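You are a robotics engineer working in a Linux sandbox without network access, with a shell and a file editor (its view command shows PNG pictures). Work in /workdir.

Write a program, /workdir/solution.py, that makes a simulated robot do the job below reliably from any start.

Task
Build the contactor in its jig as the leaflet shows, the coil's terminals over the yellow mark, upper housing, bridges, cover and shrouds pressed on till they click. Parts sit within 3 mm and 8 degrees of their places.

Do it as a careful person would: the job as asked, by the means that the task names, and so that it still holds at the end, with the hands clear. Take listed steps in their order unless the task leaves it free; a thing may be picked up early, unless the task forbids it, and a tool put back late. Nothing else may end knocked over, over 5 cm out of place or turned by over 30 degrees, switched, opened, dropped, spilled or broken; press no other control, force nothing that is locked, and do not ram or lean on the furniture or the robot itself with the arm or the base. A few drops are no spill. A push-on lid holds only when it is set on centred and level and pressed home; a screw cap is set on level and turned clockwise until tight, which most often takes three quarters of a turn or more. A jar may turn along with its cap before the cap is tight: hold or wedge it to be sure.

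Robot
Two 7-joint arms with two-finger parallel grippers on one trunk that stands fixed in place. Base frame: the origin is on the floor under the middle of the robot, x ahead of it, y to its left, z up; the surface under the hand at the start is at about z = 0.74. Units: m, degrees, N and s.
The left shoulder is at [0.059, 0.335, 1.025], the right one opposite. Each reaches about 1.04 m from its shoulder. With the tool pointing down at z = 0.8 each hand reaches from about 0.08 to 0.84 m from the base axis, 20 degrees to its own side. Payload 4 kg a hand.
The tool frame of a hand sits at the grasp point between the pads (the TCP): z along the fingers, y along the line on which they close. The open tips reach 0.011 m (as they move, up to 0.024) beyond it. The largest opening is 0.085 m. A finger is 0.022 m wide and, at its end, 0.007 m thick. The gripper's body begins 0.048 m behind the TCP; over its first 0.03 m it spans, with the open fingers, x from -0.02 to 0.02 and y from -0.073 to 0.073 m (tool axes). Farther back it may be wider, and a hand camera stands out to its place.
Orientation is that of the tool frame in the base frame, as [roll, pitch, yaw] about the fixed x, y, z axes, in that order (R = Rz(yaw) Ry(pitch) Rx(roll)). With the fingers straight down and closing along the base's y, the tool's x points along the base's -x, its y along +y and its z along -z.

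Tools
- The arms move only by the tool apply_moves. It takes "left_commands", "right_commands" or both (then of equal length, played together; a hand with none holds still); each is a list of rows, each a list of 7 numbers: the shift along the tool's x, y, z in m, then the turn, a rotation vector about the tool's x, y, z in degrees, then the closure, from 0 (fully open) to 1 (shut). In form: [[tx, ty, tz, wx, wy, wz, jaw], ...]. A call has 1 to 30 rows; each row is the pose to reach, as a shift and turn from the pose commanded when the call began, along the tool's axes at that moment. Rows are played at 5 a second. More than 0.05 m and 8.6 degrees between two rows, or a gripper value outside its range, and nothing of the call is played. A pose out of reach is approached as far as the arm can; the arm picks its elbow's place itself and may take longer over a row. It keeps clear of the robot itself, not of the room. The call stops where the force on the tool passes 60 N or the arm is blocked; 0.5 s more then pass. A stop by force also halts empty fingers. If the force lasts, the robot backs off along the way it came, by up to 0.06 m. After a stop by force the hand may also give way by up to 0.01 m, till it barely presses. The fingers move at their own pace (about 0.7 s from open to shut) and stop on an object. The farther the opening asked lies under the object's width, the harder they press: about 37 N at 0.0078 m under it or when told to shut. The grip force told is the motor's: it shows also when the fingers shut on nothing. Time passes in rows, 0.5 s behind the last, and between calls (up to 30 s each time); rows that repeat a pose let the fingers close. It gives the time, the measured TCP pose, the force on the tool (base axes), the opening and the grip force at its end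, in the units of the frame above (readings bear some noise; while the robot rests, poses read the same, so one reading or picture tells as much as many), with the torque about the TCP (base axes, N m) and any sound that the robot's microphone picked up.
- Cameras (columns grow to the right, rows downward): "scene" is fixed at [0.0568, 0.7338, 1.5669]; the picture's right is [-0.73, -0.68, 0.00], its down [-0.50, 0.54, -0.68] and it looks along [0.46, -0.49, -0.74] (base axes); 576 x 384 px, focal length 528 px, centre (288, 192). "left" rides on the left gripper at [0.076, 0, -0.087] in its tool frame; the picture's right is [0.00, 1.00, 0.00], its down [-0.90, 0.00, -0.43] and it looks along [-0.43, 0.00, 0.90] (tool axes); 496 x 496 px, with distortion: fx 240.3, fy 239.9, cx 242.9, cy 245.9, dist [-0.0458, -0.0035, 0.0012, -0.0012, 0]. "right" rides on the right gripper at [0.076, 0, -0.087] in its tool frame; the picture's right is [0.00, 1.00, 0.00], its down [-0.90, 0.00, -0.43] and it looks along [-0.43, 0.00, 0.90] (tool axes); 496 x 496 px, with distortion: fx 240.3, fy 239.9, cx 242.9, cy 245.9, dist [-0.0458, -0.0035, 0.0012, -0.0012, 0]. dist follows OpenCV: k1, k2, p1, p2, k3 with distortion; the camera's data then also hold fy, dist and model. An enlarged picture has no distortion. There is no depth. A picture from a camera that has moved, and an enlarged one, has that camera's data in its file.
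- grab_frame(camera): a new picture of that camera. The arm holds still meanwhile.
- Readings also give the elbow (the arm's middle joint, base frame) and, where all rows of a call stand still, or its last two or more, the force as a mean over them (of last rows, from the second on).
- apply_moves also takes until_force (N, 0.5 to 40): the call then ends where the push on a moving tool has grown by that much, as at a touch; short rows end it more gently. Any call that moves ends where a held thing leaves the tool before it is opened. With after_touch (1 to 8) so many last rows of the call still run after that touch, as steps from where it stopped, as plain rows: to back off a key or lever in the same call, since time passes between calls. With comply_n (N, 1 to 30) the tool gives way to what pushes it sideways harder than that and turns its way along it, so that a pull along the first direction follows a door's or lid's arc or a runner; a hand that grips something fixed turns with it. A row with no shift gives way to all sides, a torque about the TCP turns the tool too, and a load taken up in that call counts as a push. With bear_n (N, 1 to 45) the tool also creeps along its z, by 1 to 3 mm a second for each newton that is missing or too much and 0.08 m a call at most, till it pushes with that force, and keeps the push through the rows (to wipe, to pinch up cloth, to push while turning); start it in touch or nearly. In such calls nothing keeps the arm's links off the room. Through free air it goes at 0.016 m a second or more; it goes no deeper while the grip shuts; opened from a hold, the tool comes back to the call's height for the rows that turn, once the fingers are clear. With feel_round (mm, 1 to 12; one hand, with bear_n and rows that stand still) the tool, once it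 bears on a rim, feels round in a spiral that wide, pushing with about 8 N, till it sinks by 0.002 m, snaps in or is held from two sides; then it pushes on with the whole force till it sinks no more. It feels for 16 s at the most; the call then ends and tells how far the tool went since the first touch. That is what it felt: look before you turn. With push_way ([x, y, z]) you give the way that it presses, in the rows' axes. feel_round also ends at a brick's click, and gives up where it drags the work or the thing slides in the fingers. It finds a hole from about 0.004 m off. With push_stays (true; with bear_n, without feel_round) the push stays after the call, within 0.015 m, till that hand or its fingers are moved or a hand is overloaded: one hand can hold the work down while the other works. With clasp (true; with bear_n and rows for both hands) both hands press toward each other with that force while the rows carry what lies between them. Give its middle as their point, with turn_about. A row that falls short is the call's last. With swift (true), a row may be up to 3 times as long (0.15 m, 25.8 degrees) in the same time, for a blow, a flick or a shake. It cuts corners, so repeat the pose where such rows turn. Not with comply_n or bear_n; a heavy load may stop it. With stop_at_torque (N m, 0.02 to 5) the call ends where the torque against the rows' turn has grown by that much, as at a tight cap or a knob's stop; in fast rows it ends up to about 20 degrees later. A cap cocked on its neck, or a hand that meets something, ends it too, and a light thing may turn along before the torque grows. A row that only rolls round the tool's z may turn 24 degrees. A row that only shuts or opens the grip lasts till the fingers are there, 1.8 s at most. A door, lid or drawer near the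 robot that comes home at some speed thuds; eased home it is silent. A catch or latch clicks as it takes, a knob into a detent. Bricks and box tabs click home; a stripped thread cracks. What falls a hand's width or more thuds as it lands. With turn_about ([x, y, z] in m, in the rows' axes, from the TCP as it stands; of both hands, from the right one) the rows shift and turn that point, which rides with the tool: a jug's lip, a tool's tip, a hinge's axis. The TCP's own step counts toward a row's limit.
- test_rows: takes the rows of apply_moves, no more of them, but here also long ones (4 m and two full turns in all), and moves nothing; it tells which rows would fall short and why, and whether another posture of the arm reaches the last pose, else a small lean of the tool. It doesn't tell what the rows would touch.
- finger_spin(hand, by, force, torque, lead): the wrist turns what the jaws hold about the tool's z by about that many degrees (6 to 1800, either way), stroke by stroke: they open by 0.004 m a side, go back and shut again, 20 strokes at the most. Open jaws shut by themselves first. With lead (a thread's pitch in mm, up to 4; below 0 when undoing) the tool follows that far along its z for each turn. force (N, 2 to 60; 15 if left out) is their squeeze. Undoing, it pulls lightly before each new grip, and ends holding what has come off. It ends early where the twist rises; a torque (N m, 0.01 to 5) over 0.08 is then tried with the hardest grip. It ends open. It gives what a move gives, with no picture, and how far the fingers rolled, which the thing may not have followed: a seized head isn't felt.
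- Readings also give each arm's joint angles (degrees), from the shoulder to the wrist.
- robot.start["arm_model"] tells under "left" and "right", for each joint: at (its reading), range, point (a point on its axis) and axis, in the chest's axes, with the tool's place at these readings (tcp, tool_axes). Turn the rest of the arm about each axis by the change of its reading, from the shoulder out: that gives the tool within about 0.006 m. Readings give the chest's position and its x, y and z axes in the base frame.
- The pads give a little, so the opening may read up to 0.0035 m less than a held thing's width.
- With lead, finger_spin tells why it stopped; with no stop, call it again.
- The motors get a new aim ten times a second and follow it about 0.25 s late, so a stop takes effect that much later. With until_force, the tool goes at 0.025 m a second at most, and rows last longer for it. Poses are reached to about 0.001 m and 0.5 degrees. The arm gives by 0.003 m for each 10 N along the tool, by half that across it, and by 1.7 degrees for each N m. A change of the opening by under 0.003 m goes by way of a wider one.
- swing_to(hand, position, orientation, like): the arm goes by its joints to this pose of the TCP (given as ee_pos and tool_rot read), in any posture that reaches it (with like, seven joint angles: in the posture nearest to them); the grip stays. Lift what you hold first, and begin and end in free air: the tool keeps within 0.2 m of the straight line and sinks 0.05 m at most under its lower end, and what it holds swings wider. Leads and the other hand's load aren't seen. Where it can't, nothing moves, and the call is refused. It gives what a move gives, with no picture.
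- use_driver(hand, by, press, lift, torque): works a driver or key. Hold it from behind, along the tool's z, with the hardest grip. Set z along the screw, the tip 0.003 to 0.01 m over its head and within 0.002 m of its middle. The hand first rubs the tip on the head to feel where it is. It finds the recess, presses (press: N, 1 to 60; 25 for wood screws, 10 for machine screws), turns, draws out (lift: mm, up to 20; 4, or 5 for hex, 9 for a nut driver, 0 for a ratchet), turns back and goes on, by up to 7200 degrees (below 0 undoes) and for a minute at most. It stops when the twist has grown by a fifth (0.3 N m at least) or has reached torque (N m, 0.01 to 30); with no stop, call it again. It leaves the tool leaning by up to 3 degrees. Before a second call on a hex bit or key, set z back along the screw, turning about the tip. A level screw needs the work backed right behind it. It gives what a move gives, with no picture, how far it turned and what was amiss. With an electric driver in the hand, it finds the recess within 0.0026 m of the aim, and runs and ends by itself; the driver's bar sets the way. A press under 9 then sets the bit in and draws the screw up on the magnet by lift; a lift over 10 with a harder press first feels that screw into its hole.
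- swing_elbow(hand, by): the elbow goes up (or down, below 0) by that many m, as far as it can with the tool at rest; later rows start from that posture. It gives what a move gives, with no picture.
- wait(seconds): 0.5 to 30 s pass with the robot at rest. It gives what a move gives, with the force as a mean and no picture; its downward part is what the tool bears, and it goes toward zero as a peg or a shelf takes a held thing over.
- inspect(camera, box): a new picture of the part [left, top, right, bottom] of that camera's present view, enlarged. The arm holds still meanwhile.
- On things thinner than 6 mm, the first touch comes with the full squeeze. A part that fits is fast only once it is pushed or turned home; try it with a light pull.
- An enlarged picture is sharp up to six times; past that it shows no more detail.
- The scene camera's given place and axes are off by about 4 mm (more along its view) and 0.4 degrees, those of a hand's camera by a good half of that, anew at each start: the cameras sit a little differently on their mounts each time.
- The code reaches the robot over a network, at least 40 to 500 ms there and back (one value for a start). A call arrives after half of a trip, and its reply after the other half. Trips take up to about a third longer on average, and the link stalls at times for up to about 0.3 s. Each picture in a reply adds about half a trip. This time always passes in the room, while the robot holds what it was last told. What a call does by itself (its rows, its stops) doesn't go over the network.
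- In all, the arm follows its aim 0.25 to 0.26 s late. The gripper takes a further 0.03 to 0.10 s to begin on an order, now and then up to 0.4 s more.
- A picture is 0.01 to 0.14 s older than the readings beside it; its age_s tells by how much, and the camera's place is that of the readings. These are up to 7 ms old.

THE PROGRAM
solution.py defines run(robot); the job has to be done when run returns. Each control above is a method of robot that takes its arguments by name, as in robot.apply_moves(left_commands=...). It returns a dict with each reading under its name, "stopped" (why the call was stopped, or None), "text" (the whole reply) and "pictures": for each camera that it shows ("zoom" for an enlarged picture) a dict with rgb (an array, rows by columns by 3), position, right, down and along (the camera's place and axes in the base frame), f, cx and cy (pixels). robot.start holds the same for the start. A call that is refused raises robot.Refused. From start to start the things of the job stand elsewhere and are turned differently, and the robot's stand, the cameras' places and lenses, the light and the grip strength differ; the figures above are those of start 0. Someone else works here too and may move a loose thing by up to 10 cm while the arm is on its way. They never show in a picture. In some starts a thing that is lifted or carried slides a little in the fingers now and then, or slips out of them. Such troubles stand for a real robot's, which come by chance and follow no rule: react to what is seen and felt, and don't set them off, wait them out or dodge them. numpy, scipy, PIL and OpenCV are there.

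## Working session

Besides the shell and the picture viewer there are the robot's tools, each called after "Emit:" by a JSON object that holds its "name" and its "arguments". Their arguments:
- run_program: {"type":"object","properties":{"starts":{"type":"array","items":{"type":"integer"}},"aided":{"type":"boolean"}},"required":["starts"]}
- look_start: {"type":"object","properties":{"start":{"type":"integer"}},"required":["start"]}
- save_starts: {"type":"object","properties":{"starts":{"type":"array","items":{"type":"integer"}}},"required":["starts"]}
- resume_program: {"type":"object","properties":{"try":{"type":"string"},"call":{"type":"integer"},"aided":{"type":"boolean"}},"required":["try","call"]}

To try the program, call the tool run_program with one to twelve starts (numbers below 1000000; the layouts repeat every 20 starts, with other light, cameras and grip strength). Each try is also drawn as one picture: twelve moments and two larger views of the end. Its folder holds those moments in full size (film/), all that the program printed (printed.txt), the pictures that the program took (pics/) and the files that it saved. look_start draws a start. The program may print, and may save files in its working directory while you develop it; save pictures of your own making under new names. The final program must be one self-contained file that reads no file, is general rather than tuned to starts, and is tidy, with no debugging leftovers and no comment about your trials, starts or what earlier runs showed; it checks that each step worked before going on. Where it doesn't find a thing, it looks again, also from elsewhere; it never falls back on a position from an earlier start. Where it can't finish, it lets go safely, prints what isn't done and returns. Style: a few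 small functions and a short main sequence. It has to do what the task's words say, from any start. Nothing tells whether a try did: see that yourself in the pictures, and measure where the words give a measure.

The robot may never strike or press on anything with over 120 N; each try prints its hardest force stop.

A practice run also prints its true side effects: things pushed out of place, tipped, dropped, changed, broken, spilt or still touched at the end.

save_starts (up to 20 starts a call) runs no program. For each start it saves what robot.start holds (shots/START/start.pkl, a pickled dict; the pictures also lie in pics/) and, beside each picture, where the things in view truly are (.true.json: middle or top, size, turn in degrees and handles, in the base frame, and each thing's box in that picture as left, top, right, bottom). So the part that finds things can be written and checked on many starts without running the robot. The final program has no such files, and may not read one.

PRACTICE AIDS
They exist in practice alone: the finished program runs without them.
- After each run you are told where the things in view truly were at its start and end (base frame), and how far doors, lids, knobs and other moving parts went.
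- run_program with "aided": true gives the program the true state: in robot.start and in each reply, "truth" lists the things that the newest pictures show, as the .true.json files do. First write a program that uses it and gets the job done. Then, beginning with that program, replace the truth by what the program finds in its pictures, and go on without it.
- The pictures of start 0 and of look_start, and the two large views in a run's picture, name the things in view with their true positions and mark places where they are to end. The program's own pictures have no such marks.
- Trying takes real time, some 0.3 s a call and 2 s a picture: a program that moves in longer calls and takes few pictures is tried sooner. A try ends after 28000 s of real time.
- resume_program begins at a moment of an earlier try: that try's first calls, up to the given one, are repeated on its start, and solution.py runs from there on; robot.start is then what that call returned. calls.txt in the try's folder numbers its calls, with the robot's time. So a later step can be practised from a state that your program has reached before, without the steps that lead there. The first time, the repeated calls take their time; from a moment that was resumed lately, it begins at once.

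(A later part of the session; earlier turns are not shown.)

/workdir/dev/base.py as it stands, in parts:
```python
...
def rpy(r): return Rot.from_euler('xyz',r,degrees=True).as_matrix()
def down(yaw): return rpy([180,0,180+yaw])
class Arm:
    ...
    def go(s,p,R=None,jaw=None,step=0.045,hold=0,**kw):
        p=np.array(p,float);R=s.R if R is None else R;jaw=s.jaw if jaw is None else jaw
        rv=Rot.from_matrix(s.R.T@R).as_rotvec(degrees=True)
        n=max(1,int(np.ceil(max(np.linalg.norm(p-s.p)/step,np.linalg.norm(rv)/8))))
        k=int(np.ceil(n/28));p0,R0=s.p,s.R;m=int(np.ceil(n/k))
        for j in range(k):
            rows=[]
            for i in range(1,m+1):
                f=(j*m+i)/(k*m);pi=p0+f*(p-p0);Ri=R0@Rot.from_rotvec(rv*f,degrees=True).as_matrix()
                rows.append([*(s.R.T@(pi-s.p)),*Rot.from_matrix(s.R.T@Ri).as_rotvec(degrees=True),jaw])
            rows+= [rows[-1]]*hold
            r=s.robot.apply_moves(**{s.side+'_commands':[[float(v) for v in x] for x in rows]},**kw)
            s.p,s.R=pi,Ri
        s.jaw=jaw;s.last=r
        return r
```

Emit:
{"name": "run_program", "arguments": {"starts": [0], "aided": true}}

```text
start 0: the program ran to its end; ended at 2 s after 4 calls; force stops 0; side effects: none; picture: runs/002_start0/film.png
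truly, at the start (base frame, m): magnet core middle [0.689, 0.266, 0.763], turned 168.0 degrees; blue bobbin middle [0.406, 0.173, 0.756], turned -59.0 degrees; return spring middle [0.572, 0.586, 0.746], turned -179.0 degrees; red armature middle [0.365, 0.346, 0.766], turned -141.0 degrees; fixed contact middle [0.497, 0.182, 0.747], turned 140.0 degrees; fixed contact middle [0.388, -0.222, 0.747], turned -161.0 degrees; fixed contact middle [0.516, -0.324, 0.747], turned 144.0 degrees; fixed contact middle [0.697, 0.051, 0.747], turned 41.0 degrees; fixed contact middle [0.652, -0.216, 0.755], turned -167.0 degrees; fixed contact middle [0.432, 0.005, 0.755], turned 98.0 degrees; upper housing middle [0.574, 0.275, 0.768], turned 141.0 degrees; contact bridge middle [0.569, -0.228, 0.755], turned -36.0 degrees; contact bridge middle [0.46, 0.108, 0.747], turned 12.0 degrees; contact bridge middle [0.536, -0.007, 0.751], turned 144.0 degrees; arc cover middle [0.622, 0.518, 0.757], turned 9.0 degrees; terminal shroud middle [0.628, -0.02, 0.755], turned -26.0 degrees
truly, at the end (base frame, m): magnet core middle [0.689, 0.266, 0.763], turned 168.0 degrees; blue bobbin middle [0.406, 0.173, 0.756], turned -59.0 degrees; return spring middle [0.572, 0.586, 0.746], turned -179.0 degrees; red armature middle [0.365, 0.346, 0.766], turned -141.0 degrees; fixed contact middle [0.497, 0.182, 0.747], turned 140.0 degrees; fixed contact middle [0.388, -0.222, 0.747], turned -161.0 degrees; fixed contact middle [0.516, -0.324, 0.747], turned 144.0 degrees; fixed contact middle [0.697, 0.051, 0.747], turned 41.0 degrees; fixed contact middle [0.652, -0.216, 0.755], turned -167.0 degrees; fixed contact middle [0.432, 0.005, 0.755], turned 98.0 degrees; upper housing middle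 [0.574, 0.275, 0.768], turned 141.0 degrees; contact bridge middle [0.569, -0.228, 0.755], turned -36.0 degrees; contact bridge middle [0.46, 0.108, 0.747], turned 12.0 degrees; contact bridge middle [0.536, -0.007, 0.751], turned 144.0 degrees; arc cover middle [0.622, 0.518, 0.757], turned 9.0 degrees; terminal shroud middle [0.628, -0.02, 0.755], turned -26.0 degrees
 1.2e-03,  1.0e+00, -8.0e-04]), 'down': array([4.958e-01, 2.000e-04, 8.684e-01]), 'along': array([ 0.8684, -0.0014, -0.4958]), 'f': 378.5, 'cx': 234.7, 'cy': 241.6, 'age_s': 0.022}
[{'name': 'magnet core', 'centre': [0.689, 0.266, 0.763], 'size': [0.052, 0.014, 0.03], 'yaw': 168.0, 'tilt': 0, 'foot_top_z': [0.748, 0.778]}, {'name': 'blue bobbin', 'centre': [0.406, 0.173, 0.756], 'size': [0.036, 0.045, 0.033], 'yaw': -59.0, 'tilt': 0, 'foot_top_z': [0.74, 0.773]}, {'name': 'return spring', 'centre': [0.572, 0.586, 0.746], 'size': [0.025, 0.025, 0.012], 'yaw': -179.0, 'tilt': 0, 'foot_top_z': [0.74, 0.752]}, {'name': 'red armature', 'centre': [0.365, 0.346, 0.766], 'size': [0.052, 0.046, 0.053], 'yaw': -141.0, 'tilt': 0, 'foot_top_z': [0.74, 0.793]}, {'name': 'fixed contact', 'centre': [0.497, 0.182, 0.747], 'size': [0.03, 0.013, 0.015], 'yaw': 140.0, 'tilt': 0, 'foot_top_z': [0.74, 0.755]}, {'name': 'fixed contact', 'centre': [0.388, -0.222, 0.747], 'size': [0.03, 0.013, 0.015], 'yaw': -161.0, 'tilt': 0, 'foot_top_z': [0.74, 0.755]}, {'name': 'fixed contact', 'centre': [0.516, -0.324, 0.747], 'size': [0.03, 0.013, 0.015], 'yaw': 144.0, 'tilt': 0, 'foot_top_z': [0.74, 0.755]}, {'name': 'fixed contact', 'centre': [0.697, 0.051, 0.747], 'size': [0.03, 0.013, 0.015], 'yaw': 41.0, 'tilt': 0, 'foot_top_z': [0.74, 0.755]}, {'name': 'fixed contact', 'centre': [0.652, -0.216, 0.755], 'size': [0.03, 0.013, 0.015],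 'yaw': -167.0, 'tilt': 0, 'foot_top_z': [0.748, 0.763]}, {'name': 'fixed contact', 'centre': [0.432, 0.005, 0.755], 'size': [0.03, 0.013, 0.015], 'yaw': 98.0, 'tilt': 90, 'foot_top_z': [0.74, 0.77]}, {'name': 'upper housing', 'centre': [0.574, 0.275, 0.768], 'size': [0.088, 0.056, 0.041], 'yaw': 141.0, 'tilt': 0, 'foot_top_z': [0.748, 0.789]}, {'name': 'contact bridge', 'centre': [0.569, -0.228, 0.755], 'size': [0.039, 0.012, 0.013], 'yaw': -36.0, 'tilt': 0, 'foot_top_z': [0.748, 0.761]}, {'name': 'contact bridge', 'centre': [0.46, 0.108, 0.747], 'size': [0.039, 0.012, 0.013], 'yaw': 12.0, 'tilt': 0, 'foot_top_z': [0.74, 0.753]}, {'name': 'contact bridge', 'centre': [0.536, -0.007, 0.751], 'size': [0.039, 0.012, 0.013], 'yaw': 144.0, 'tilt': 15, 'foot_top_z': [0.74, 0.763]}, {'name': 'arc cover', 'centre': [0.622, 0.518, 0.757], 'size': [0.053, 0.056, 0.022], 'yaw': 9.0, 'tilt': 11, 'foot_top_z': [0.74, 0.774]}, {'name': 'terminal shroud', 'centre': [0.628, -0.02, 0.755], 'size': [0.016, 0.056, 0.023], 'yaw': -26.0, 'tilt': 9, 'foot_top_z': [0.74, 0.771]}]
```

```bash
cd /workdir; ls -R runs/002_start0; cat runs/002_start0/calls.txt; head -c 3500 runs/002_start0/printed.txt | tail -c 2600
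```

```text
runs/002_start0:
calls.txt
film
film.png
pics
printed.txt
solution.py

runs/002_start0/film:
00_0s.png
01_0s.png
02_0s.png
03_0s.png
04_0s.png
05_0s.png
06_2s.png
07_2s.png
08_2s.png
09_2s.png
10_2s.png
11_2s.png

runs/002_start0/pics:
000_left.json
000_left.png
000_right.json
000_right.png
000_scene.json
000_scene.png
001_zoom.json
001_zoom.png
003_left.json
003_left.png
004_zoom.json
004_zoom.png
1 0.1 s inspect
2 1.8 s apply_moves
3 1.9 s grab_frame
4 2.0 s inspect
0]
left_gripper_width: 0.0852
left_gripper_force: 0.0
left_joint angles: [7.3, 20.3, -15.0, 102.2, 35.0, 29.3, 133.8]
left_elbow: [0.2041, 0.3187, 1.4226]
right_ee_pos: [0.4463, -0.1099, 1.0759]
right_tool_rot: [180.0, 0.0, 180.0]
right_ft_force: [0.4, 1.1, -0.5]
right_wrist_torque: [0.01, 0.03, 0.02]
right_gripper_width: 0.0852
right_gripper_force: 0.1
right_joint angles: [10.9, 20.8, -27.8, 77.9, 9.6, 83.6, 141.8]
right_elbow: [0.203, -0.3068, 1.4207]
left joints allow a turn about the tool's z of: [60.0, -360.0]
chest position: [-0.0001, -0.0002, 1.0248]
chest axes: [[1.0, 0.0, -0.0001], [0.0, 1.0, 0.0], [0.0001, 0.0, 1.0]] dict_keys([])
taken dict_keys(['left'])
1.58 times; it has an f, cx and cy of its own {'position': array([0.5082, 0.2009, 1.0282]), 'right': array([ 1.2e-03,  1.0e+00, -8.0e-04]), 'down': array([4.958e-01, 2.000e-04, 8.684e-01]), 'along': array([ 0.8684, -0.0014, -0.4958]), 'f': 378.5, 'cx': 234.7, 'cy': 241.6, 'age_s': 0.022}
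[{'name': 'magnet core', 'centre': [0.689, 0.266, 0.763], 'size': [0.052, 0.014, 0.03], 'yaw': 168.0, 'tilt': 0, 'foot_top_z': [0.748, 0.778]}, {'name': 'blue bobbin', 'centre': [0.406, 0.173, 0.756], 'size': [0.036, 0.045, 0.033], 'yaw': -59.0, 'tilt': 0, 'foot_top_z': [0.74, 0.773]}, {'name': 'return spring', 'centre': [0.572, 0.586, 0.746], 'size': [0.025, 0.025, 0.012], 'yaw': -179.0, 'tilt': 0, 'foot_top_z': [0.74, 0.752]}, {'name': 'red armature', 'centre': [0.365, 0.346, 0.766], 'size': [0.052, 0.046, 0.053], 'yaw': -141.0, 'tilt': 0, 'foot_top_z': [0.74, 0.793]}, {'name': 'fixed contact', 'centre': [0.497, 0.182, 0.747], 'size': [0.03, 0.013, 0.015], 'yaw': 140.0, 'tilt': 0, 'foot_top_z': [0.74, 0.755]}, {'name': 'fixed contact', 'centre': [0.388, -0.222, 0.747], 'size': [0.03, 0.013, 0.015], 'yaw': -161.0, 'tilt': 0, 'foot_top_z': [0.74, 0.755]}, {'name': 'fixed contact', 'centre': [0.516, -0.324, 0.747], 'size': [0.03, 0.013, 0.015], 'yaw': 144.0, 'tilt': 0, 'foot_top_z': [0.74, 0.755]}, {'name': 'fixed contact', 'centre': [0.697, 0.051, 0.747], 'size': [0.03, 0.013, 0.015], 'yaw': 41.0, 'tilt': 0, 'foot_top_z': [0.74, 0.755]}, {'name': 'fixed contact', 'centre': [0.652, -0.216, 0.755], 'size': [0.03, 0.013, 0.015], 'yaw': -167.0, 'tilt': 0, 'foot_top_z': [0.748, 0.763]}, {'name': 'fixed contact', 'centre': [0.432, 0.005, 0.755], 'size': [0.03, 0.013, 0.015], 'yaw': 98.0, 'tilt': 90, 'foot_top_z': [0.74, 0.77]}, {'name': 'upper housing', 'centre': [0.574, 0.275, 0.768], 'size': [0.088, 0.056, 0.041], 'yaw': 141.0, 'tilt': 0, 'foot_top_z': [0.748, 0.789]}, {'name': 'contact bridge', 'centre': [0.569,
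```

View /workdir/runs/002_start0/pics/001_zoom.png

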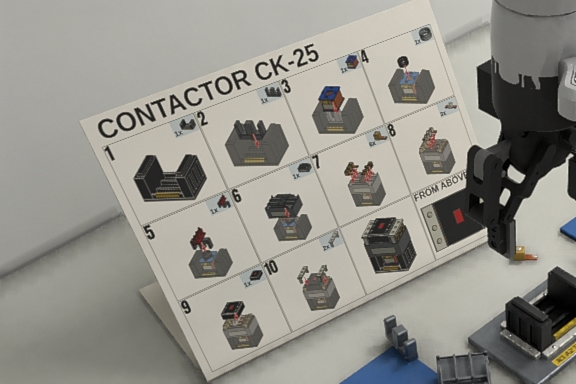

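View /workdir/runs/002_start0/pics/003_left.png

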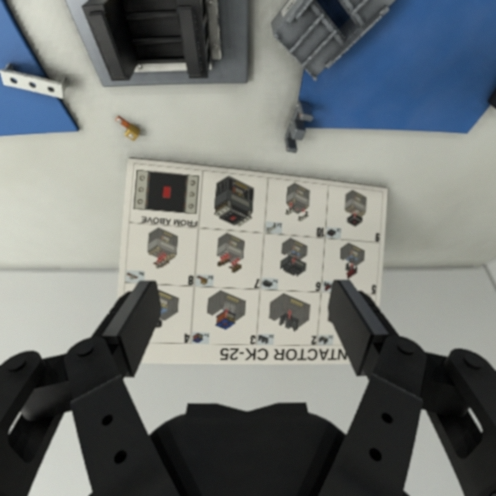

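View /workdir/runs/002_start0/film.png

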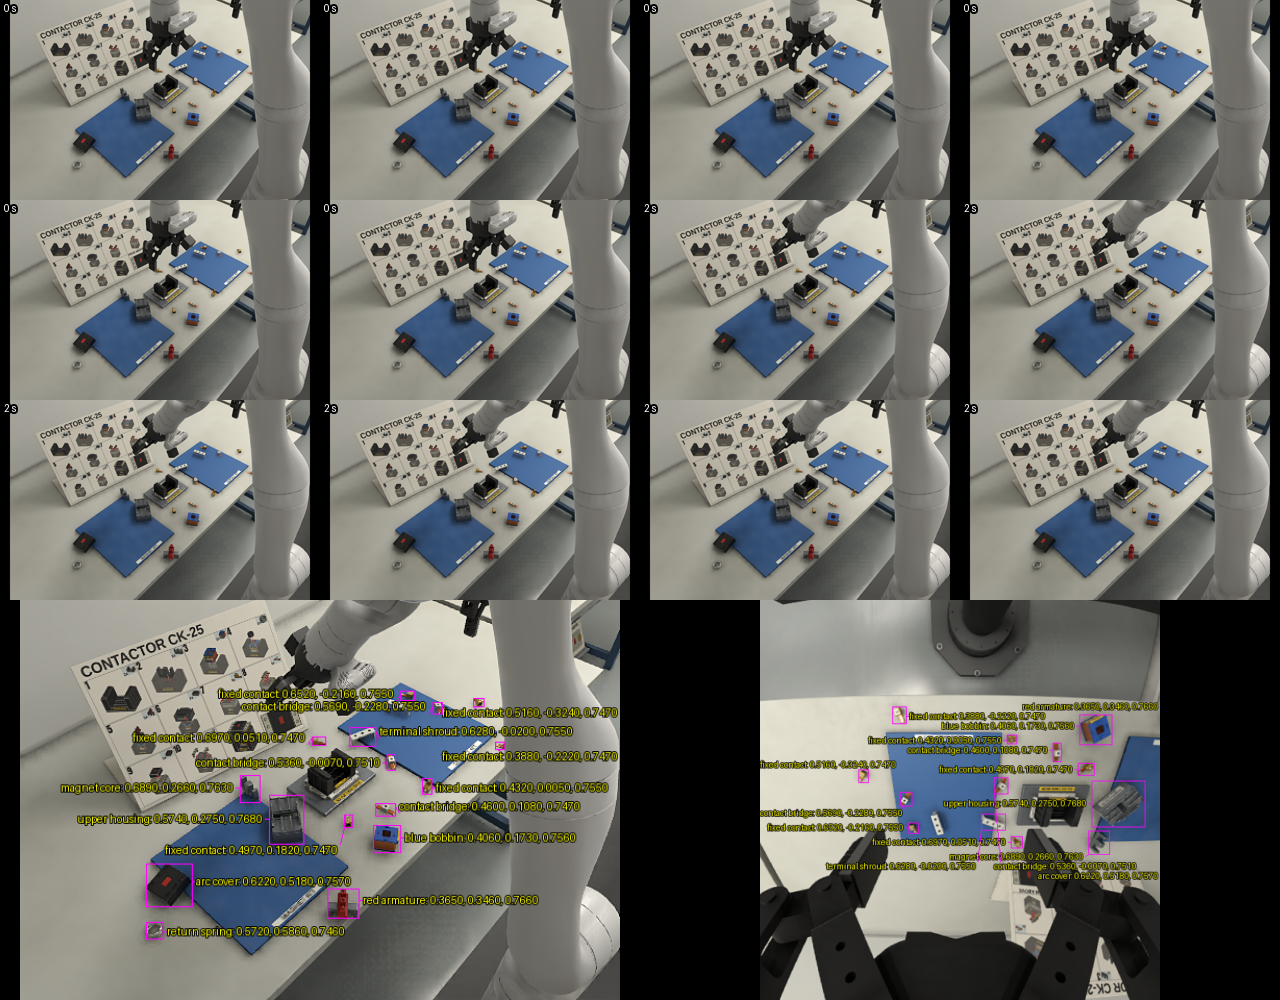

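```bash
cd /workdir; cat >> dev/base.py <<'E'
CAM_T=np.array([0.076,0,-0.087])
CAM_R=np.array([[0,1,0],[-0.9028,0,-0.43],[-0.43,0,0.9028]]).T
def proj(pic,P):
    P=np.atleast_2d(P)-pic['position'];z=P@pic['along'];x=P@pic['right']/z;y=P@pic['down']/z
    if 'dist' in pic:
        k1,k2,p1,p2,_=pic['dist'];r2=x*x+y*y;f=1+k1*r2+k2*r2*r2
        x,y=x*f+2*p1*x*y+p2*(r2+2*x*x),y*f+p1*(r2+2*y*y)+2*p2*x*y
    return np.c_[pic['cx']+pic['f']*x,pic['cy']+pic.get('fy',pic['f'])*y]
def campic(arm):
    p=np.array(arm.last[arm.side+'_ee_pos']);R=rpy(arm.last[arm.side+'_tool_rot']);C=R@CAM_R
    d=dict(arm.robot.start['pictures'][arm.side]);d.update(position=p+R@CAM_T,right=C[:,0],down=C[:,1],along=C[:,2]);return d
def zoom(arm,P,size):
    c=campic(arm);u,v=proj(c,P)[0];d=np.linalg.norm(np.array(P)-c['position']);h=max(42,size/2/d*240)
    b=[int(np.clip(x,0,495)) for x in (u-h,v-h,u+h,v+h)]
    return arm.robot.inspect(camera=arm.side,box=b)['pictures']['zoom']
E
cat dev/base.py > solution.py; cat >> solution.py <<'E'
def run(robot):
    L=Arm(robot,'left')
    R=rpy([180,0,180])@Rot.from_euler('y',-45,degrees=True).as_matrix()
    r=L.go([0.68,0.2,1.06],R)
    r=robot.grab_frame(camera='left')
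    c=r['pictures']['left']
    for j in range(3):
        for i in range(4):
            pass
    for y in (60,115,170,225):
      for x in (100,175,250,325):
        robot.inspect(camera='left',box=[x,y,x+90,y+90])
E
```

```text
(no output)
```

Emit:
{"name": "run_program", "arguments": {"starts": [0]}}

```text
start 0: the program ran to its end; ended at 4 s after 18 calls; force stops 0; side effects: none; picture: runs/003_start0/film.png
truly, at the start (base frame, m): magnet core middle [0.689, 0.266, 0.763], turned 168.0 degrees; blue bobbin middle [0.406, 0.173, 0.756], turned -59.0 degrees; return spring middle [0.572, 0.586, 0.746], turned -179.0 degrees; red armature middle [0.365, 0.346, 0.766], turned -141.0 degrees; fixed contact middle [0.497, 0.182, 0.747], turned 140.0 degrees; fixed contact middle [0.388, -0.222, 0.747], turned -161.0 degrees; fixed contact middle [0.516, -0.324, 0.747], turned 144.0 degrees; fixed contact middle [0.697, 0.051, 0.747], turned 41.0 degrees; fixed contact middle [0.652, -0.216, 0.755], turned -167.0 degrees; fixed contact middle [0.432, 0.005, 0.755], turned 98.0 degrees; upper housing middle [0.574, 0.275, 0.768], turned 141.0 degrees; contact bridge middle [0.569, -0.228, 0.755], turned -36.0 degrees; contact bridge middle [0.46, 0.108, 0.747], turned 12.0 degrees; contact bridge middle [0.536, -0.007, 0.751], turned 144.0 degrees; arc cover middle [0.622, 0.518, 0.757], turned 9.0 degrees; terminal shroud middle [0.628, -0.02, 0.755], turned -26.0 degrees
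truly, at the end (base frame, m): magnet core middle [0.689, 0.266, 0.763], turned 168.0 degrees; blue bobbin middle [0.406, 0.173, 0.756], turned -59.0 degrees; return spring middle [0.572, 0.586, 0.746], turned -179.0 degrees; red armature middle [0.365, 0.346, 0.766], turned -141.0 degrees; fixed contact middle [0.497, 0.182, 0.747], turned 140.0 degrees; fixed contact middle [0.388, -0.222, 0.747], turned -161.0 degrees; fixed contact middle [0.516, -0.324, 0.747], turned 144.0 degrees; fixed contact middle [0.697, 0.051, 0.747], turned 41.0 degrees; fixed contact middle [0.652, -0.216, 0.755], turned -167.0 degrees; fixed contact middle [0.432, 0.005, 0.755], turned 98.0 degrees; upper housing middle [0.574, 0.275, 0.768], turned 141.0 degrees; contact bridge middle [0.569, -0.228, 0.755], turned -36.0 degrees; contact bridge middle [0.46, 0.108, 0.747], turned 12.0 degrees; contact bridge middle [0.536, -0.007, 0.751], turned 144.0 degrees; arc cover middle [0.622, 0.518, 0.757], turned 9.0 degrees; terminal shroud middle [0.628, -0.02, 0.755], turned -26.0 degrees
```

```bash
cd /workdir; cat > dev/mont.py <<'E'
import sys,glob
from PIL import Image,ImageDraw
def mont(files,out,cols=4,rot=0,size=None):
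    ims=[Image.open(f).convert('RGB').rotate(rot) for f in files]
    w,h=size or ims[0].size
    W=Image.new('RGB',(w*cols,h*((len(ims)+cols-1)//cols)))
    for i,(m,f) in enumerate(zip(ims,files)):
        m=m.resize((w,h),Image.LANCZOS);ImageDraw.Draw(m).text((3,3),f.split('/')[-1][:-4],fill=(255,0,255))
        W.paste(m,(w*(i%cols),h*(i//cols)))
    W.save(out)
if __name__=='__main__':
    out,cols,rot,size=sys.argv[1:5]
    mont(sys.argv[5:],out,int(cols),int(rot),(int(size),)*2 if int(size) else None)
E
python3 dev/mont.py pics/m.png 4 180 0 $(ls -r runs/003_start0/pics/*zoom.png | head -12); ls runs/003_start0/pics | head -20
```

```text
000_left.json
000_left.png
000_right.json
000_right.png
000_scene.json
000_scene.png
002_left.json
002_left.png
003_zoom.json
003_zoom.png
004_zoom.json
004_zoom.png
005_zoom.json
005_zoom.png
006_zoom.json
006_zoom.png
007_zoom.json
007_zoom.png
008_zoom.json
008_zoom.png
```

View /workdir/pics/m.png

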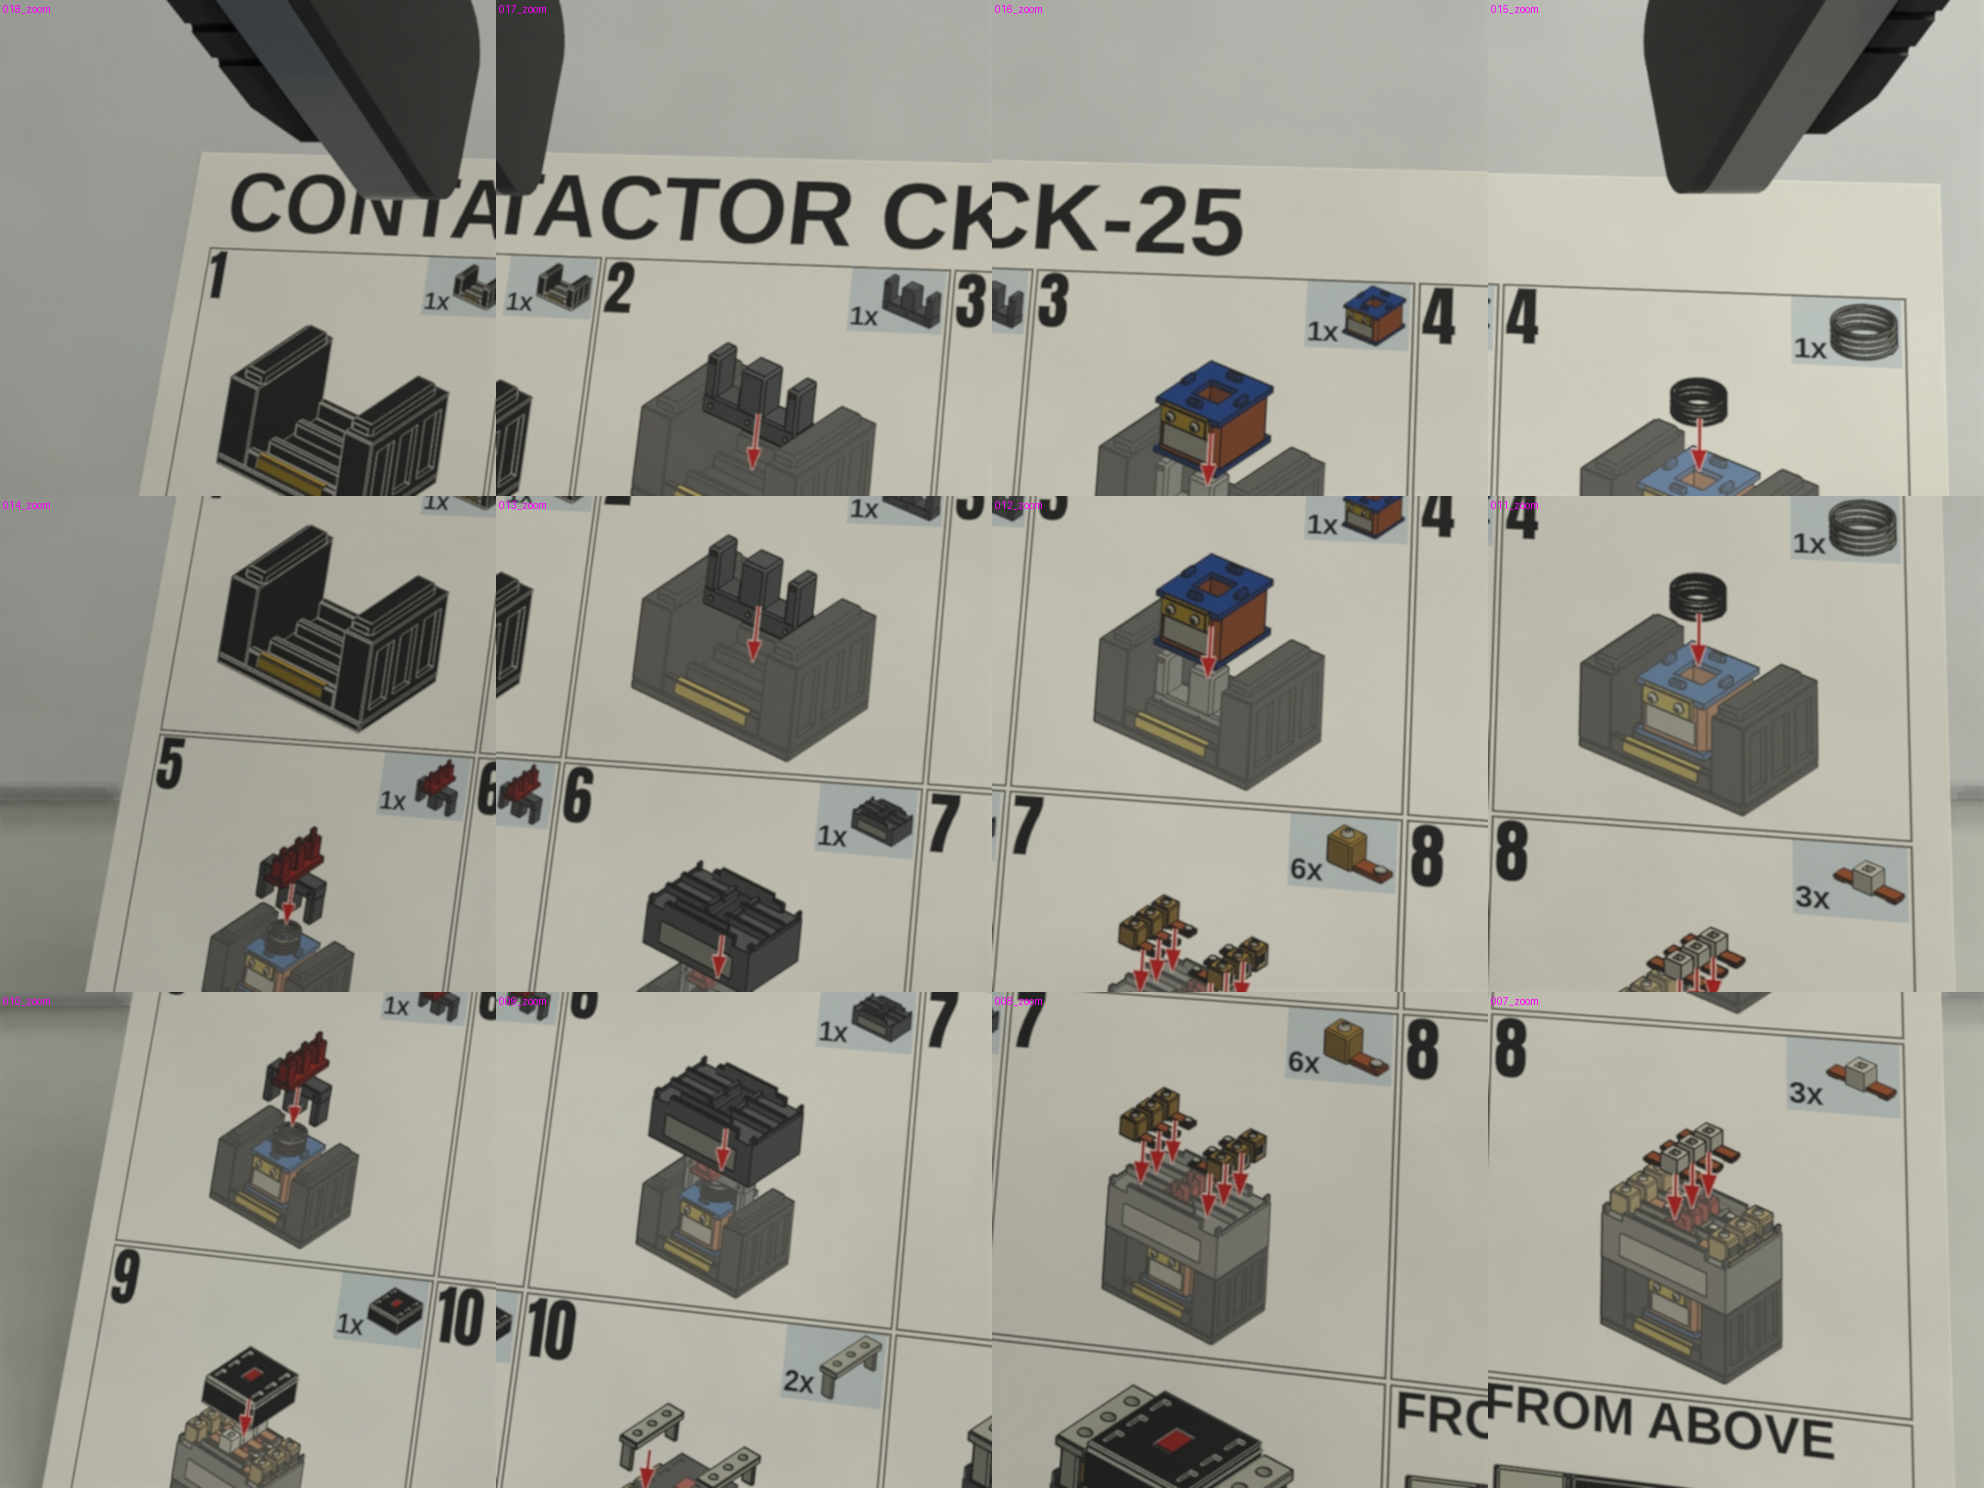

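```bash
cd /workdir; python3 dev/mont.py pics/m.png 4 180 0 $(ls -r runs/003_start0/pics/*zoom.png | tail -4)
```

```text
(no output)
```

View /workdir/pics/m.png

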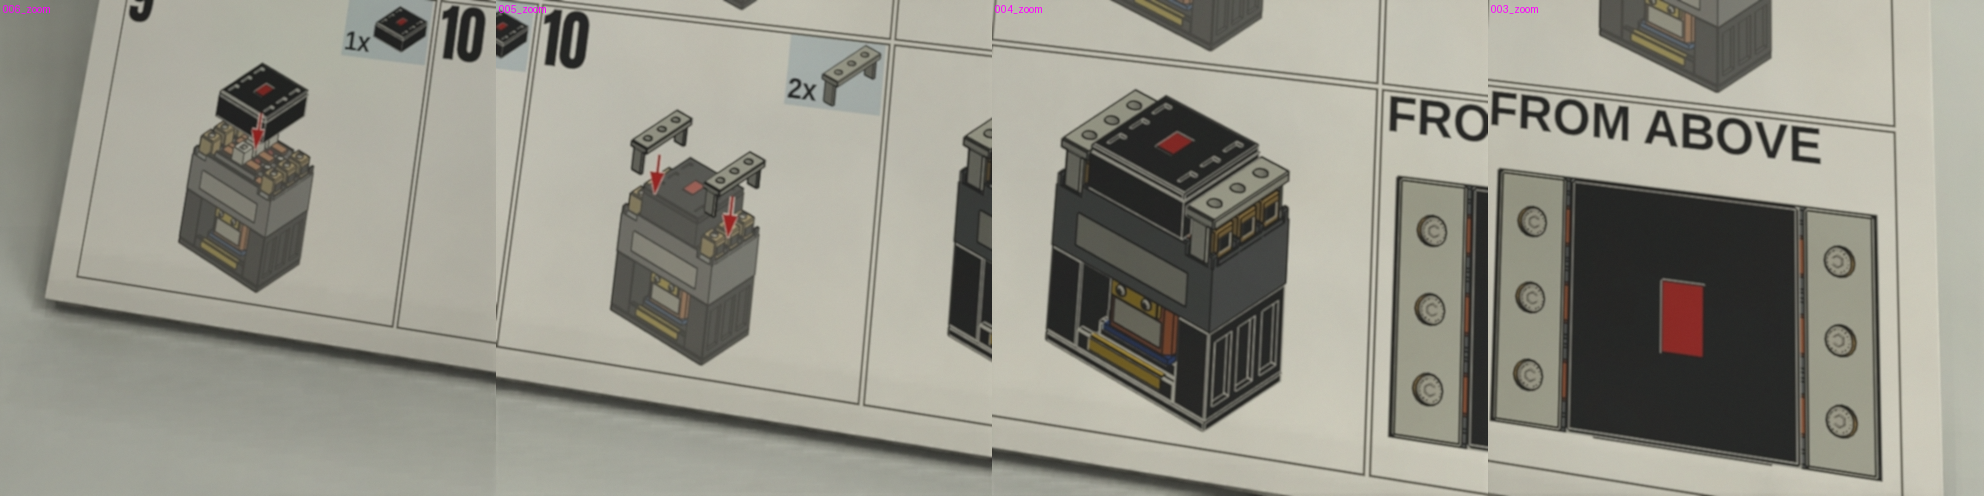

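```bash
cd /workdir; cat dev/base.py > solution.py; cat >> solution.py <<'E'
import json
def view(arm,P,yaw,tilt,d,size,name,log):
    R=down(yaw)@Rot.from_euler('y',-tilt,degrees=True).as_matrix()
    C=R@CAM_R
    p=np.array(P)-d*C[:,2]-R@CAM_T
    # pass through the middle yaw to keep the wrist in range
    while abs(yaw-arm.yaw)>120:
        arm.yaw+=np.sign(yaw-arm.yaw)*100; arm.go([*arm.p[:2],max(arm.p[2],0.9)],down(arm.yaw))
    arm.yaw=yaw
    r=arm.go(p,R,hold=2)
    z=zoom(arm,P,size)
    log.append(dict(name=name,side=arm.side,p=r[arm.side+'_ee_pos'],r=r[arm.side+'_tool_rot'],pos=z['position'].tolist()))
    print(name,yaw,tilt,np.round(np.array(r[arm.side+'_ee_pos'])-p,4),r['stopped'],r[arm.side+'_joint angles'])
def run(robot):
    L=Arm(robot,'left');Rr=Arm(robot,'right');L.yaw=Rr.yaw=0
    log=[]
    Rr.go([0.35,-0.45,1.0])
    for name,P,size in [('base',(0.585,0.115,0.765),0.17),('housing',(0.574,0.275,0.768),0.115),('core',(0.689,0.266,0.763),0.065),('bobbin',(0.406,0.173,0.756),0.07),('armature',(0.365,0.346,0.766),0.08),('cover',(0.622,0.518,0.757),0.085),('spring',(0.572,0.586,0.746),0.04),('contact',(0.497,0.182,0.747),0.04),('bridge',(0.46,0.108,0.747),0.04)]:
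        L.go([*L.p[:2],0.93])
        ys=[0,90,180,270] if L.yaw<100 else [270,180,90,0]
        view(L,P,ys[0],-25.5,0.22,size,name,log)
        for y in ys:
            view(L,P,y,20 if y!=180 or P[0]<0.5 else 10,0.21,size,name,log)
    json.dump(log,open('log.json','w'))
E
```

```text
(no output)
```

Emit:
{"name": "run_program", "arguments": {"starts": [0], "aided": true}}

```text
start 0: the program ran to its end; ended at 156 s after 100 calls; force stops 0; side effects: ck lower tipped; ck lower was pushed out of place; picture: runs/004_start0/film.png
truly, at the start (base frame, m): magnet core middle [0.689, 0.266, 0.763], turned 168.0 degrees; blue bobbin middle [0.406, 0.173, 0.756], turned -59.0 degrees; return spring middle [0.572, 0.586, 0.746], turned -179.0 degrees; red armature middle [0.365, 0.346, 0.766], turned -141.0 degrees; fixed contact middle [0.497, 0.182, 0.747], turned 140.0 degrees; fixed contact middle [0.388, -0.222, 0.747], turned -161.0 degrees; fixed contact middle [0.516, -0.324, 0.747], turned 144.0 degrees; fixed contact middle [0.697, 0.051, 0.747], turned 41.0 degrees; fixed contact middle [0.652, -0.216, 0.755], turned -167.0 degrees; fixed contact middle [0.432, 0.005, 0.755], turned 98.0 degrees; upper housing middle [0.574, 0.275, 0.768], turned 141.0 degrees; contact bridge middle [0.569, -0.228, 0.755], turned -36.0 degrees; contact bridge middle [0.46, 0.108, 0.747], turned 12.0 degrees; contact bridge middle [0.536, -0.007, 0.751], turned 144.0 degrees; arc cover middle [0.622, 0.518, 0.757], turned 9.0 degrees; terminal shroud middle [0.628, -0.02, 0.755], turned -26.0 degrees
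truly, at the end (base frame, m): magnet core middle [0.689, 0.266, 0.763], turned 168.0 degrees; blue bobbin middle [0.406, 0.173, 0.756], turned -59.0 degrees; return spring middle [0.553, 0.634, 0.746], turned -162.0 degrees; red armature middle [0.365, 0.346, 0.766], turned -141.0 degrees; fixed contact middle [0.493, 0.188, 0.747], turned 142.0 degrees; fixed contact middle [0.388, -0.222, 0.747], turned -161.0 degrees; fixed contact middle [0.516, -0.324, 0.747], turned 144.0 degrees; fixed contact middle [0.697, 0.051, 0.747], turned 41.0 degrees; fixed contact middle [0.652, -0.216, 0.755], turned -167.0 degrees; fixed contact middle [0.432, 0.005, 0.755], turned 98.0 degrees; upper housing middle [0.575, 0.275, 0.768], turned 141.0 degrees; contact bridge middle [0.569, -0.228, 0.755], turned -36.0 degrees; contact bridge middle [0.506, 0.126, 0.747], turned -170.0 degrees; contact bridge middle [0.536, -0.007, 0.751], turned 144.0 degrees; arc cover middle [0.584, 0.485, 0.759], turned -40.0 degrees; terminal shroud middle [0.628, -0.02, 0.755], turned -26.0 degrees
.6, 41.9, 52.6, 4.3]
bobbin 0 20 [-0.0204 -0.0056 -0.0415] None [23.3, 37.9, -43.4, 145.0, 97.4, 51.5, 12.8]
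armature 0 -25.5 [-0.0693 -0.0037 -0.0423] None [-54.4, 61.4, -81.7, 120.0, 50.0, 73.0, 112.4]
armature 0 20 [-0.0233 -0.0122 -0.0376] None [-55.7, 50.8, -86.0, 144.9, 72.4, 55.2, 81.6]
armature 90 20 [-0.014   0.001  -0.0491] None [-20.0, 51.1, -54.4, 112.1, 44.0, 70.3, 19.1]
armature 180 20 [-0.0298  0.0114 -0.0641] None [-28.7, 55.2, -32.4, 93.4, 16.6, 74.3, -23.6]
armature 270 20 [-0.0375 -0.0011 -0.0527] None [-42.9, 36.8, -15.1, 120.0, -11.6, 45.7, -68.3]
cover 270 -25.5 [-0.0724  0.0555 -0.1093] None [-8.1, 57.9, 5.6, 74.9, 20.0, 61.7, -100.8]
cover 270 20 [-0.0803  0.0418 -0.0965] None [-44.5, 66.8, -14.4, 55.9, -3.4, 76.8, -66.0]
cover 180 10 [-0.1211  0.0617 -0.1009] stopped in row 14 (left hand): the arm was blocked (hand on something outside); the commanded pose is now the measured one [-29.6, 76.8, -18.3, 35.4, 20.7, 102.4, 0.9]
cover 90 20 [-0.104   0.0604 -0.0833] None [-26.5, 64.6, -31.4, 68.9, 44.4, 84.1, 63.1]
cover 0 20 [-0.1159  0.0396 -0.071 ] None [-62.4, 59.2, -59.1, 99.3, 58.3, 61.5, 144.5]
spring 0 -25.5 [-0.1341  0.0344 -0.0697] None [-41.7, 82.3, -53.4, 35.8, 52.5, 117.6, 175.3]
spring 0 20 [-0.1315  0.0103 -0.0464] None [-79.5, 57.3, -66.6, 112.6, 68.1, 55.9, 142.3]
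spring 90 20 [-0.1205  0.0268 -0.0603] None [-39.8, 57.9, -40.9, 89.7, 54.9, 75.3, 53.5]
spring 180 10 [-0.1355  0.0338 -0.0687] None [-42.4, 64.0, -26.2, 62.2, 27.5, 85.1, -1.5]
spring 270 20 [-0.1502  0.0226 -0.0591] None [-53.6, 58.5, -12.1, 69.3, 0.7, 75.6, -64.8]
contact 270 -25.5 [ 0.0008  0.023  -0.0468] None [23.0, 57.1, -5.7, 67.7, 13.4, 85.0, -135.3]
contact 270 20 [-0.0262  0.0182 -0.046 ] None [-21.2, 45.7, -24.9, 103.1, -7.1, 44.1, -102.5]
contact 180 20 [-0.0139  0.0385 -0.0583] None [-9.8, 71.5, -40.1, 56.3, 19.0, 92.1, -39.2]
contact 90 20 [ 0.0018  0.0224 -0.0462] None [2.6, 68.1, -53.5, 69.0, 45.7, 92.1, 20.5]
contact 0 20 [-0.0084  0.0064 -0.0329] None [-20.7, 61.5, -76.0, 114.2, 71.9, 68.8, 76.4]
bridge 0 -25.5 [ 0.0134  0.0225 -0.0447] None [-8.4, 84.7, -78.1, 52.2, 42.5, 105.2, 117.4]
bridge 0 20 [ 0.0154 -0.001  -0.0234] None [-7.2, 59.4, -73.0, 108.6, 68.1, 68.8, 70.4]
bridge 90 20 [ 0.0281  0.0136 -0.0297] None [13.5, 67.6, -49.8, 60.8, 40.4, 94.2, 18.2]
bridge 180 20 [ 0.0085  0.0276 -0.0489] None [-1.5, 70.4, -38.8, 56.1, 14.3, 90.1, -44.5]
bridge 270 20 [-0.0024  0.0113 -0.0356] None [-10.5, 43.2, -23.8, 105.5, -12.4, 40.2, -107.8]
```

```bash
cd /workdir; head -22 runs/004_start0/printed.txt; python3 dev/mont.py pics/m.png 5 0 380 $(ls runs/004_start0/pics/*zoom.png | head -10)
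```

```text
base 0 -25.5 [-0.0001  0.0023 -0.0017] None [16.2, 75.4, -9.9, 11.2, 0.8, 117.4, 159.4]
base 0 20 [ 0.0004  0.0009 -0.0005] None [22.1, 32.3, -10.9, 106.8, 34.8, 28.1, 120.5]
base 90 20 [ 0.0001  0.0005 -0.0006] None [38.6, 55.7, 8.7, 55.9, 9.8, 79.6, 54.5]
base 180 10 [ 0.0006  0.0004 -0.0008] None [26.7, 56.2, 19.6, 52.2, -18.6, 83.6, -10.3]
base 270 20 [ 0.0001  0.0005 -0.0008] None [24.2, 44.0, 30.4, 87.0, -47.1, 62.4, -65.3]
housing 270 -25.5 [ 0.0004 -0.0009 -0.0016] None [48.9, 52.4, 51.1, 79.3, -14.3, 67.4, -94.0]
housing 270 20 [ 0.0006 -0.0005  0.0006] None [5.5, 42.7, 27.8, 87.8, -41.7, 66.4, -51.3]
housing 180 10 [-0.0006  0.0003  0.0002] None [12.7, 48.9, 15.7, 66.6, -12.2, 76.0, 2.8]
housing 90 20 [ 0.0012 -0.0006  0.0003] None [23.1, 44.5, 1.5, 79.3, 19.6, 65.3, 58.6]
housing 0 20 [-0.0002  0.0004  0.0008] None [-9.3, 27.6, -23.9, 118.1, 42.4, 21.5, 131.9]
core 0 -25.5 [-0.036   0.0009  0.0088] None [3.5, 75.7, -27.9, 7.4, 24.8, 114.5, 172.3]
core 0 20 [-0.0336  0.0023 -0.0006] None [-2.0, 33.0, -15.1, 112.5, 62.9, 14.0, 112.3]
core 90 20 [-0.0331  0.0015  0.0058] None [20.9, 49.2, -0.9, 69.7, 25.3, 63.2, 55.1]
core 180 10 [-0.0337  0.0031  0.0117] None [8.3, 53.1, 7.0, 54.5, -5.8, 73.9, -2.4]
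core 270 20 [-0.0331  0.0026  0.0068] None [-2.1, 45.5, 13.8, 78.3, -37.0, 58.9, -56.7]
bobbin 270 -25.5 [-0.0323  0.0046 -0.0352] None [78.1, 41.3, 43.0, 112.0, -3.1, 46.6, -129.8]
bobbin 270 20 [-0.0294  0.0029 -0.0341] None [-20.0, 29.0, -26.1, 137.1, -45.0, 10.1, -46.5]
bobbin 180 20 [-0.0301  0.002  -0.028 ] None [10.7, 37.7, -13.6, 102.7, 5.0, 51.3, -25.7]
bobbin 90 20 [-0.0304  0.002  -0.036 ] None [33.5, 38.3, -21.7, 111.6, 41.9, 52.6, 4.3]
bobbin 0 20 [-0.0204 -0.0056 -0.0415] None [23.3, 37.9, -43.4, 145.0, 97.4, 51.5, 12.8]
armature 0 -25.5 [-0.0693 -0.0037 -0.0423] None [-54.4, 61.4, -81.7, 120.0, 50.0, 73.0, 112.4]
armature 0 20 [-0.0233 -0.0122 -0.0376] None [-55.7, 50.8, -86.0, 144.9, 72.4, 55.2, 81.6]
```

View /workdir/pics/m.png

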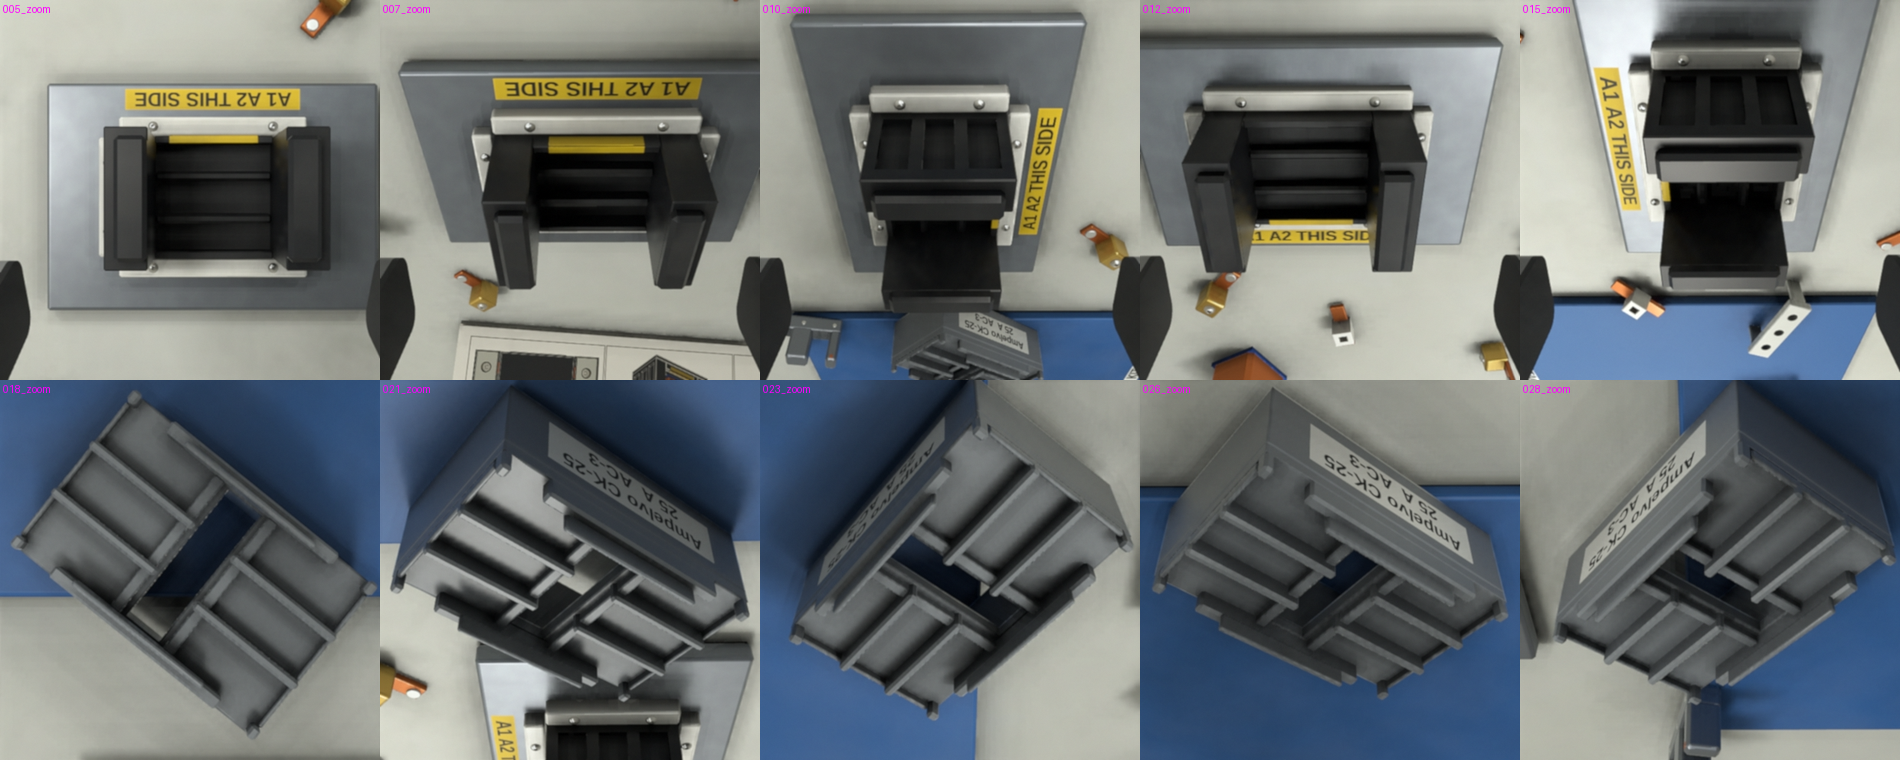

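```bash
cd /workdir; python3 - <<'E'
s=open('dev/base.py').read()
s=s.replace("""        p=np.array(p,float);R=s.R if R is None else R;jaw=s.jaw if jaw is None else jaw
""","""        p=np.array(p,float);R=s.R if R is None else R;jaw=s.jaw if jaw is None else jaw
""").replace("""            s.p,s.R=pi,Ri
""","""            s.p,s.R=np.array(r[s.side+'_ee_pos']),rpy(r[s.side+'_tool_rot'])
""")
open('dev/base.py','w').write(s)
E
cat dev/base.py > solution.py; cat >> solution.py <<'E'
import json
def view(arm,P,yaw,tilt,d,size,name,log):
    R=down(yaw)@Rot.from_euler('y',-tilt,degrees=True).as_matrix()
    C=R@CAM_R
    p=np.array(P)-d*C[:,2]-R@CAM_T
    if tilt==0:
        p=np.array(P)+[0,0,d]-R@CAM_T
    while abs(yaw-arm.yaw)>120:
        arm.yaw+=np.sign(yaw-arm.yaw)*100; arm.go([*arm.p[:2],max(arm.p[2],0.9)],down(arm.yaw))
    arm.yaw=yaw
    r=arm.go(p,R,hold=2)
    z=zoom(arm,P,size)
    log.append(dict(name=name,side=arm.side,p=r[arm.side+'_ee_pos'],r=r[arm.side+'_tool_rot'],pos=z['position'].tolist()))
    print(name,yaw,tilt,np.round(np.array(r[arm.side+'_ee_pos'])-p,4),r['stopped'],r[arm.side+'_joint angles'])
def run(robot):
    L=Arm(robot,'left');Rr=Arm(robot,'right');L.yaw=Rr.yaw=0
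    log=[]
    print(robot.test_rows(left_commands=[[-0.1,0,0.1,0,0,0,0],[-0.5,0,0.2,0,0,0,0],[-0.1,0,0.2,0,0,90,0]]))
    Rr.go([0.35,-0.45,1.0])
    for name,P,size in [('base',(0.588,0.123,0.765),0.17),('housing',(0.574,0.275,0.768),0.115),('core',(0.689,0.266,0.763),0.065),('bobbin',(0.406,0.173,0.756),0.07),('armature',(0.365,0.346,0.766),0.08),('cover',(0.622,0.518,0.757),0.085),('spring',(0.572,0.586,0.746),0.04),('contact',(0.497,0.182,0.747),0.04),('bridge',(0.46,0.108,0.747),0.04),('shroud',(0.628,-0.02,0.755),0.07)]:
        L.go([*L.p[:2],0.93])
        ys=[0,90,180,270] if L.yaw<100 else [270,180,90,0]
        view(L,P,ys[0],0,0.2,size,name,log)
        for y in ys:
            view(L,P,y,30 if y!=180 or P[0]<0.5 else 15,0.21,size,name,log)
    json.dump(log,open('log.json','w'))
E
```

```text
(no output)
```

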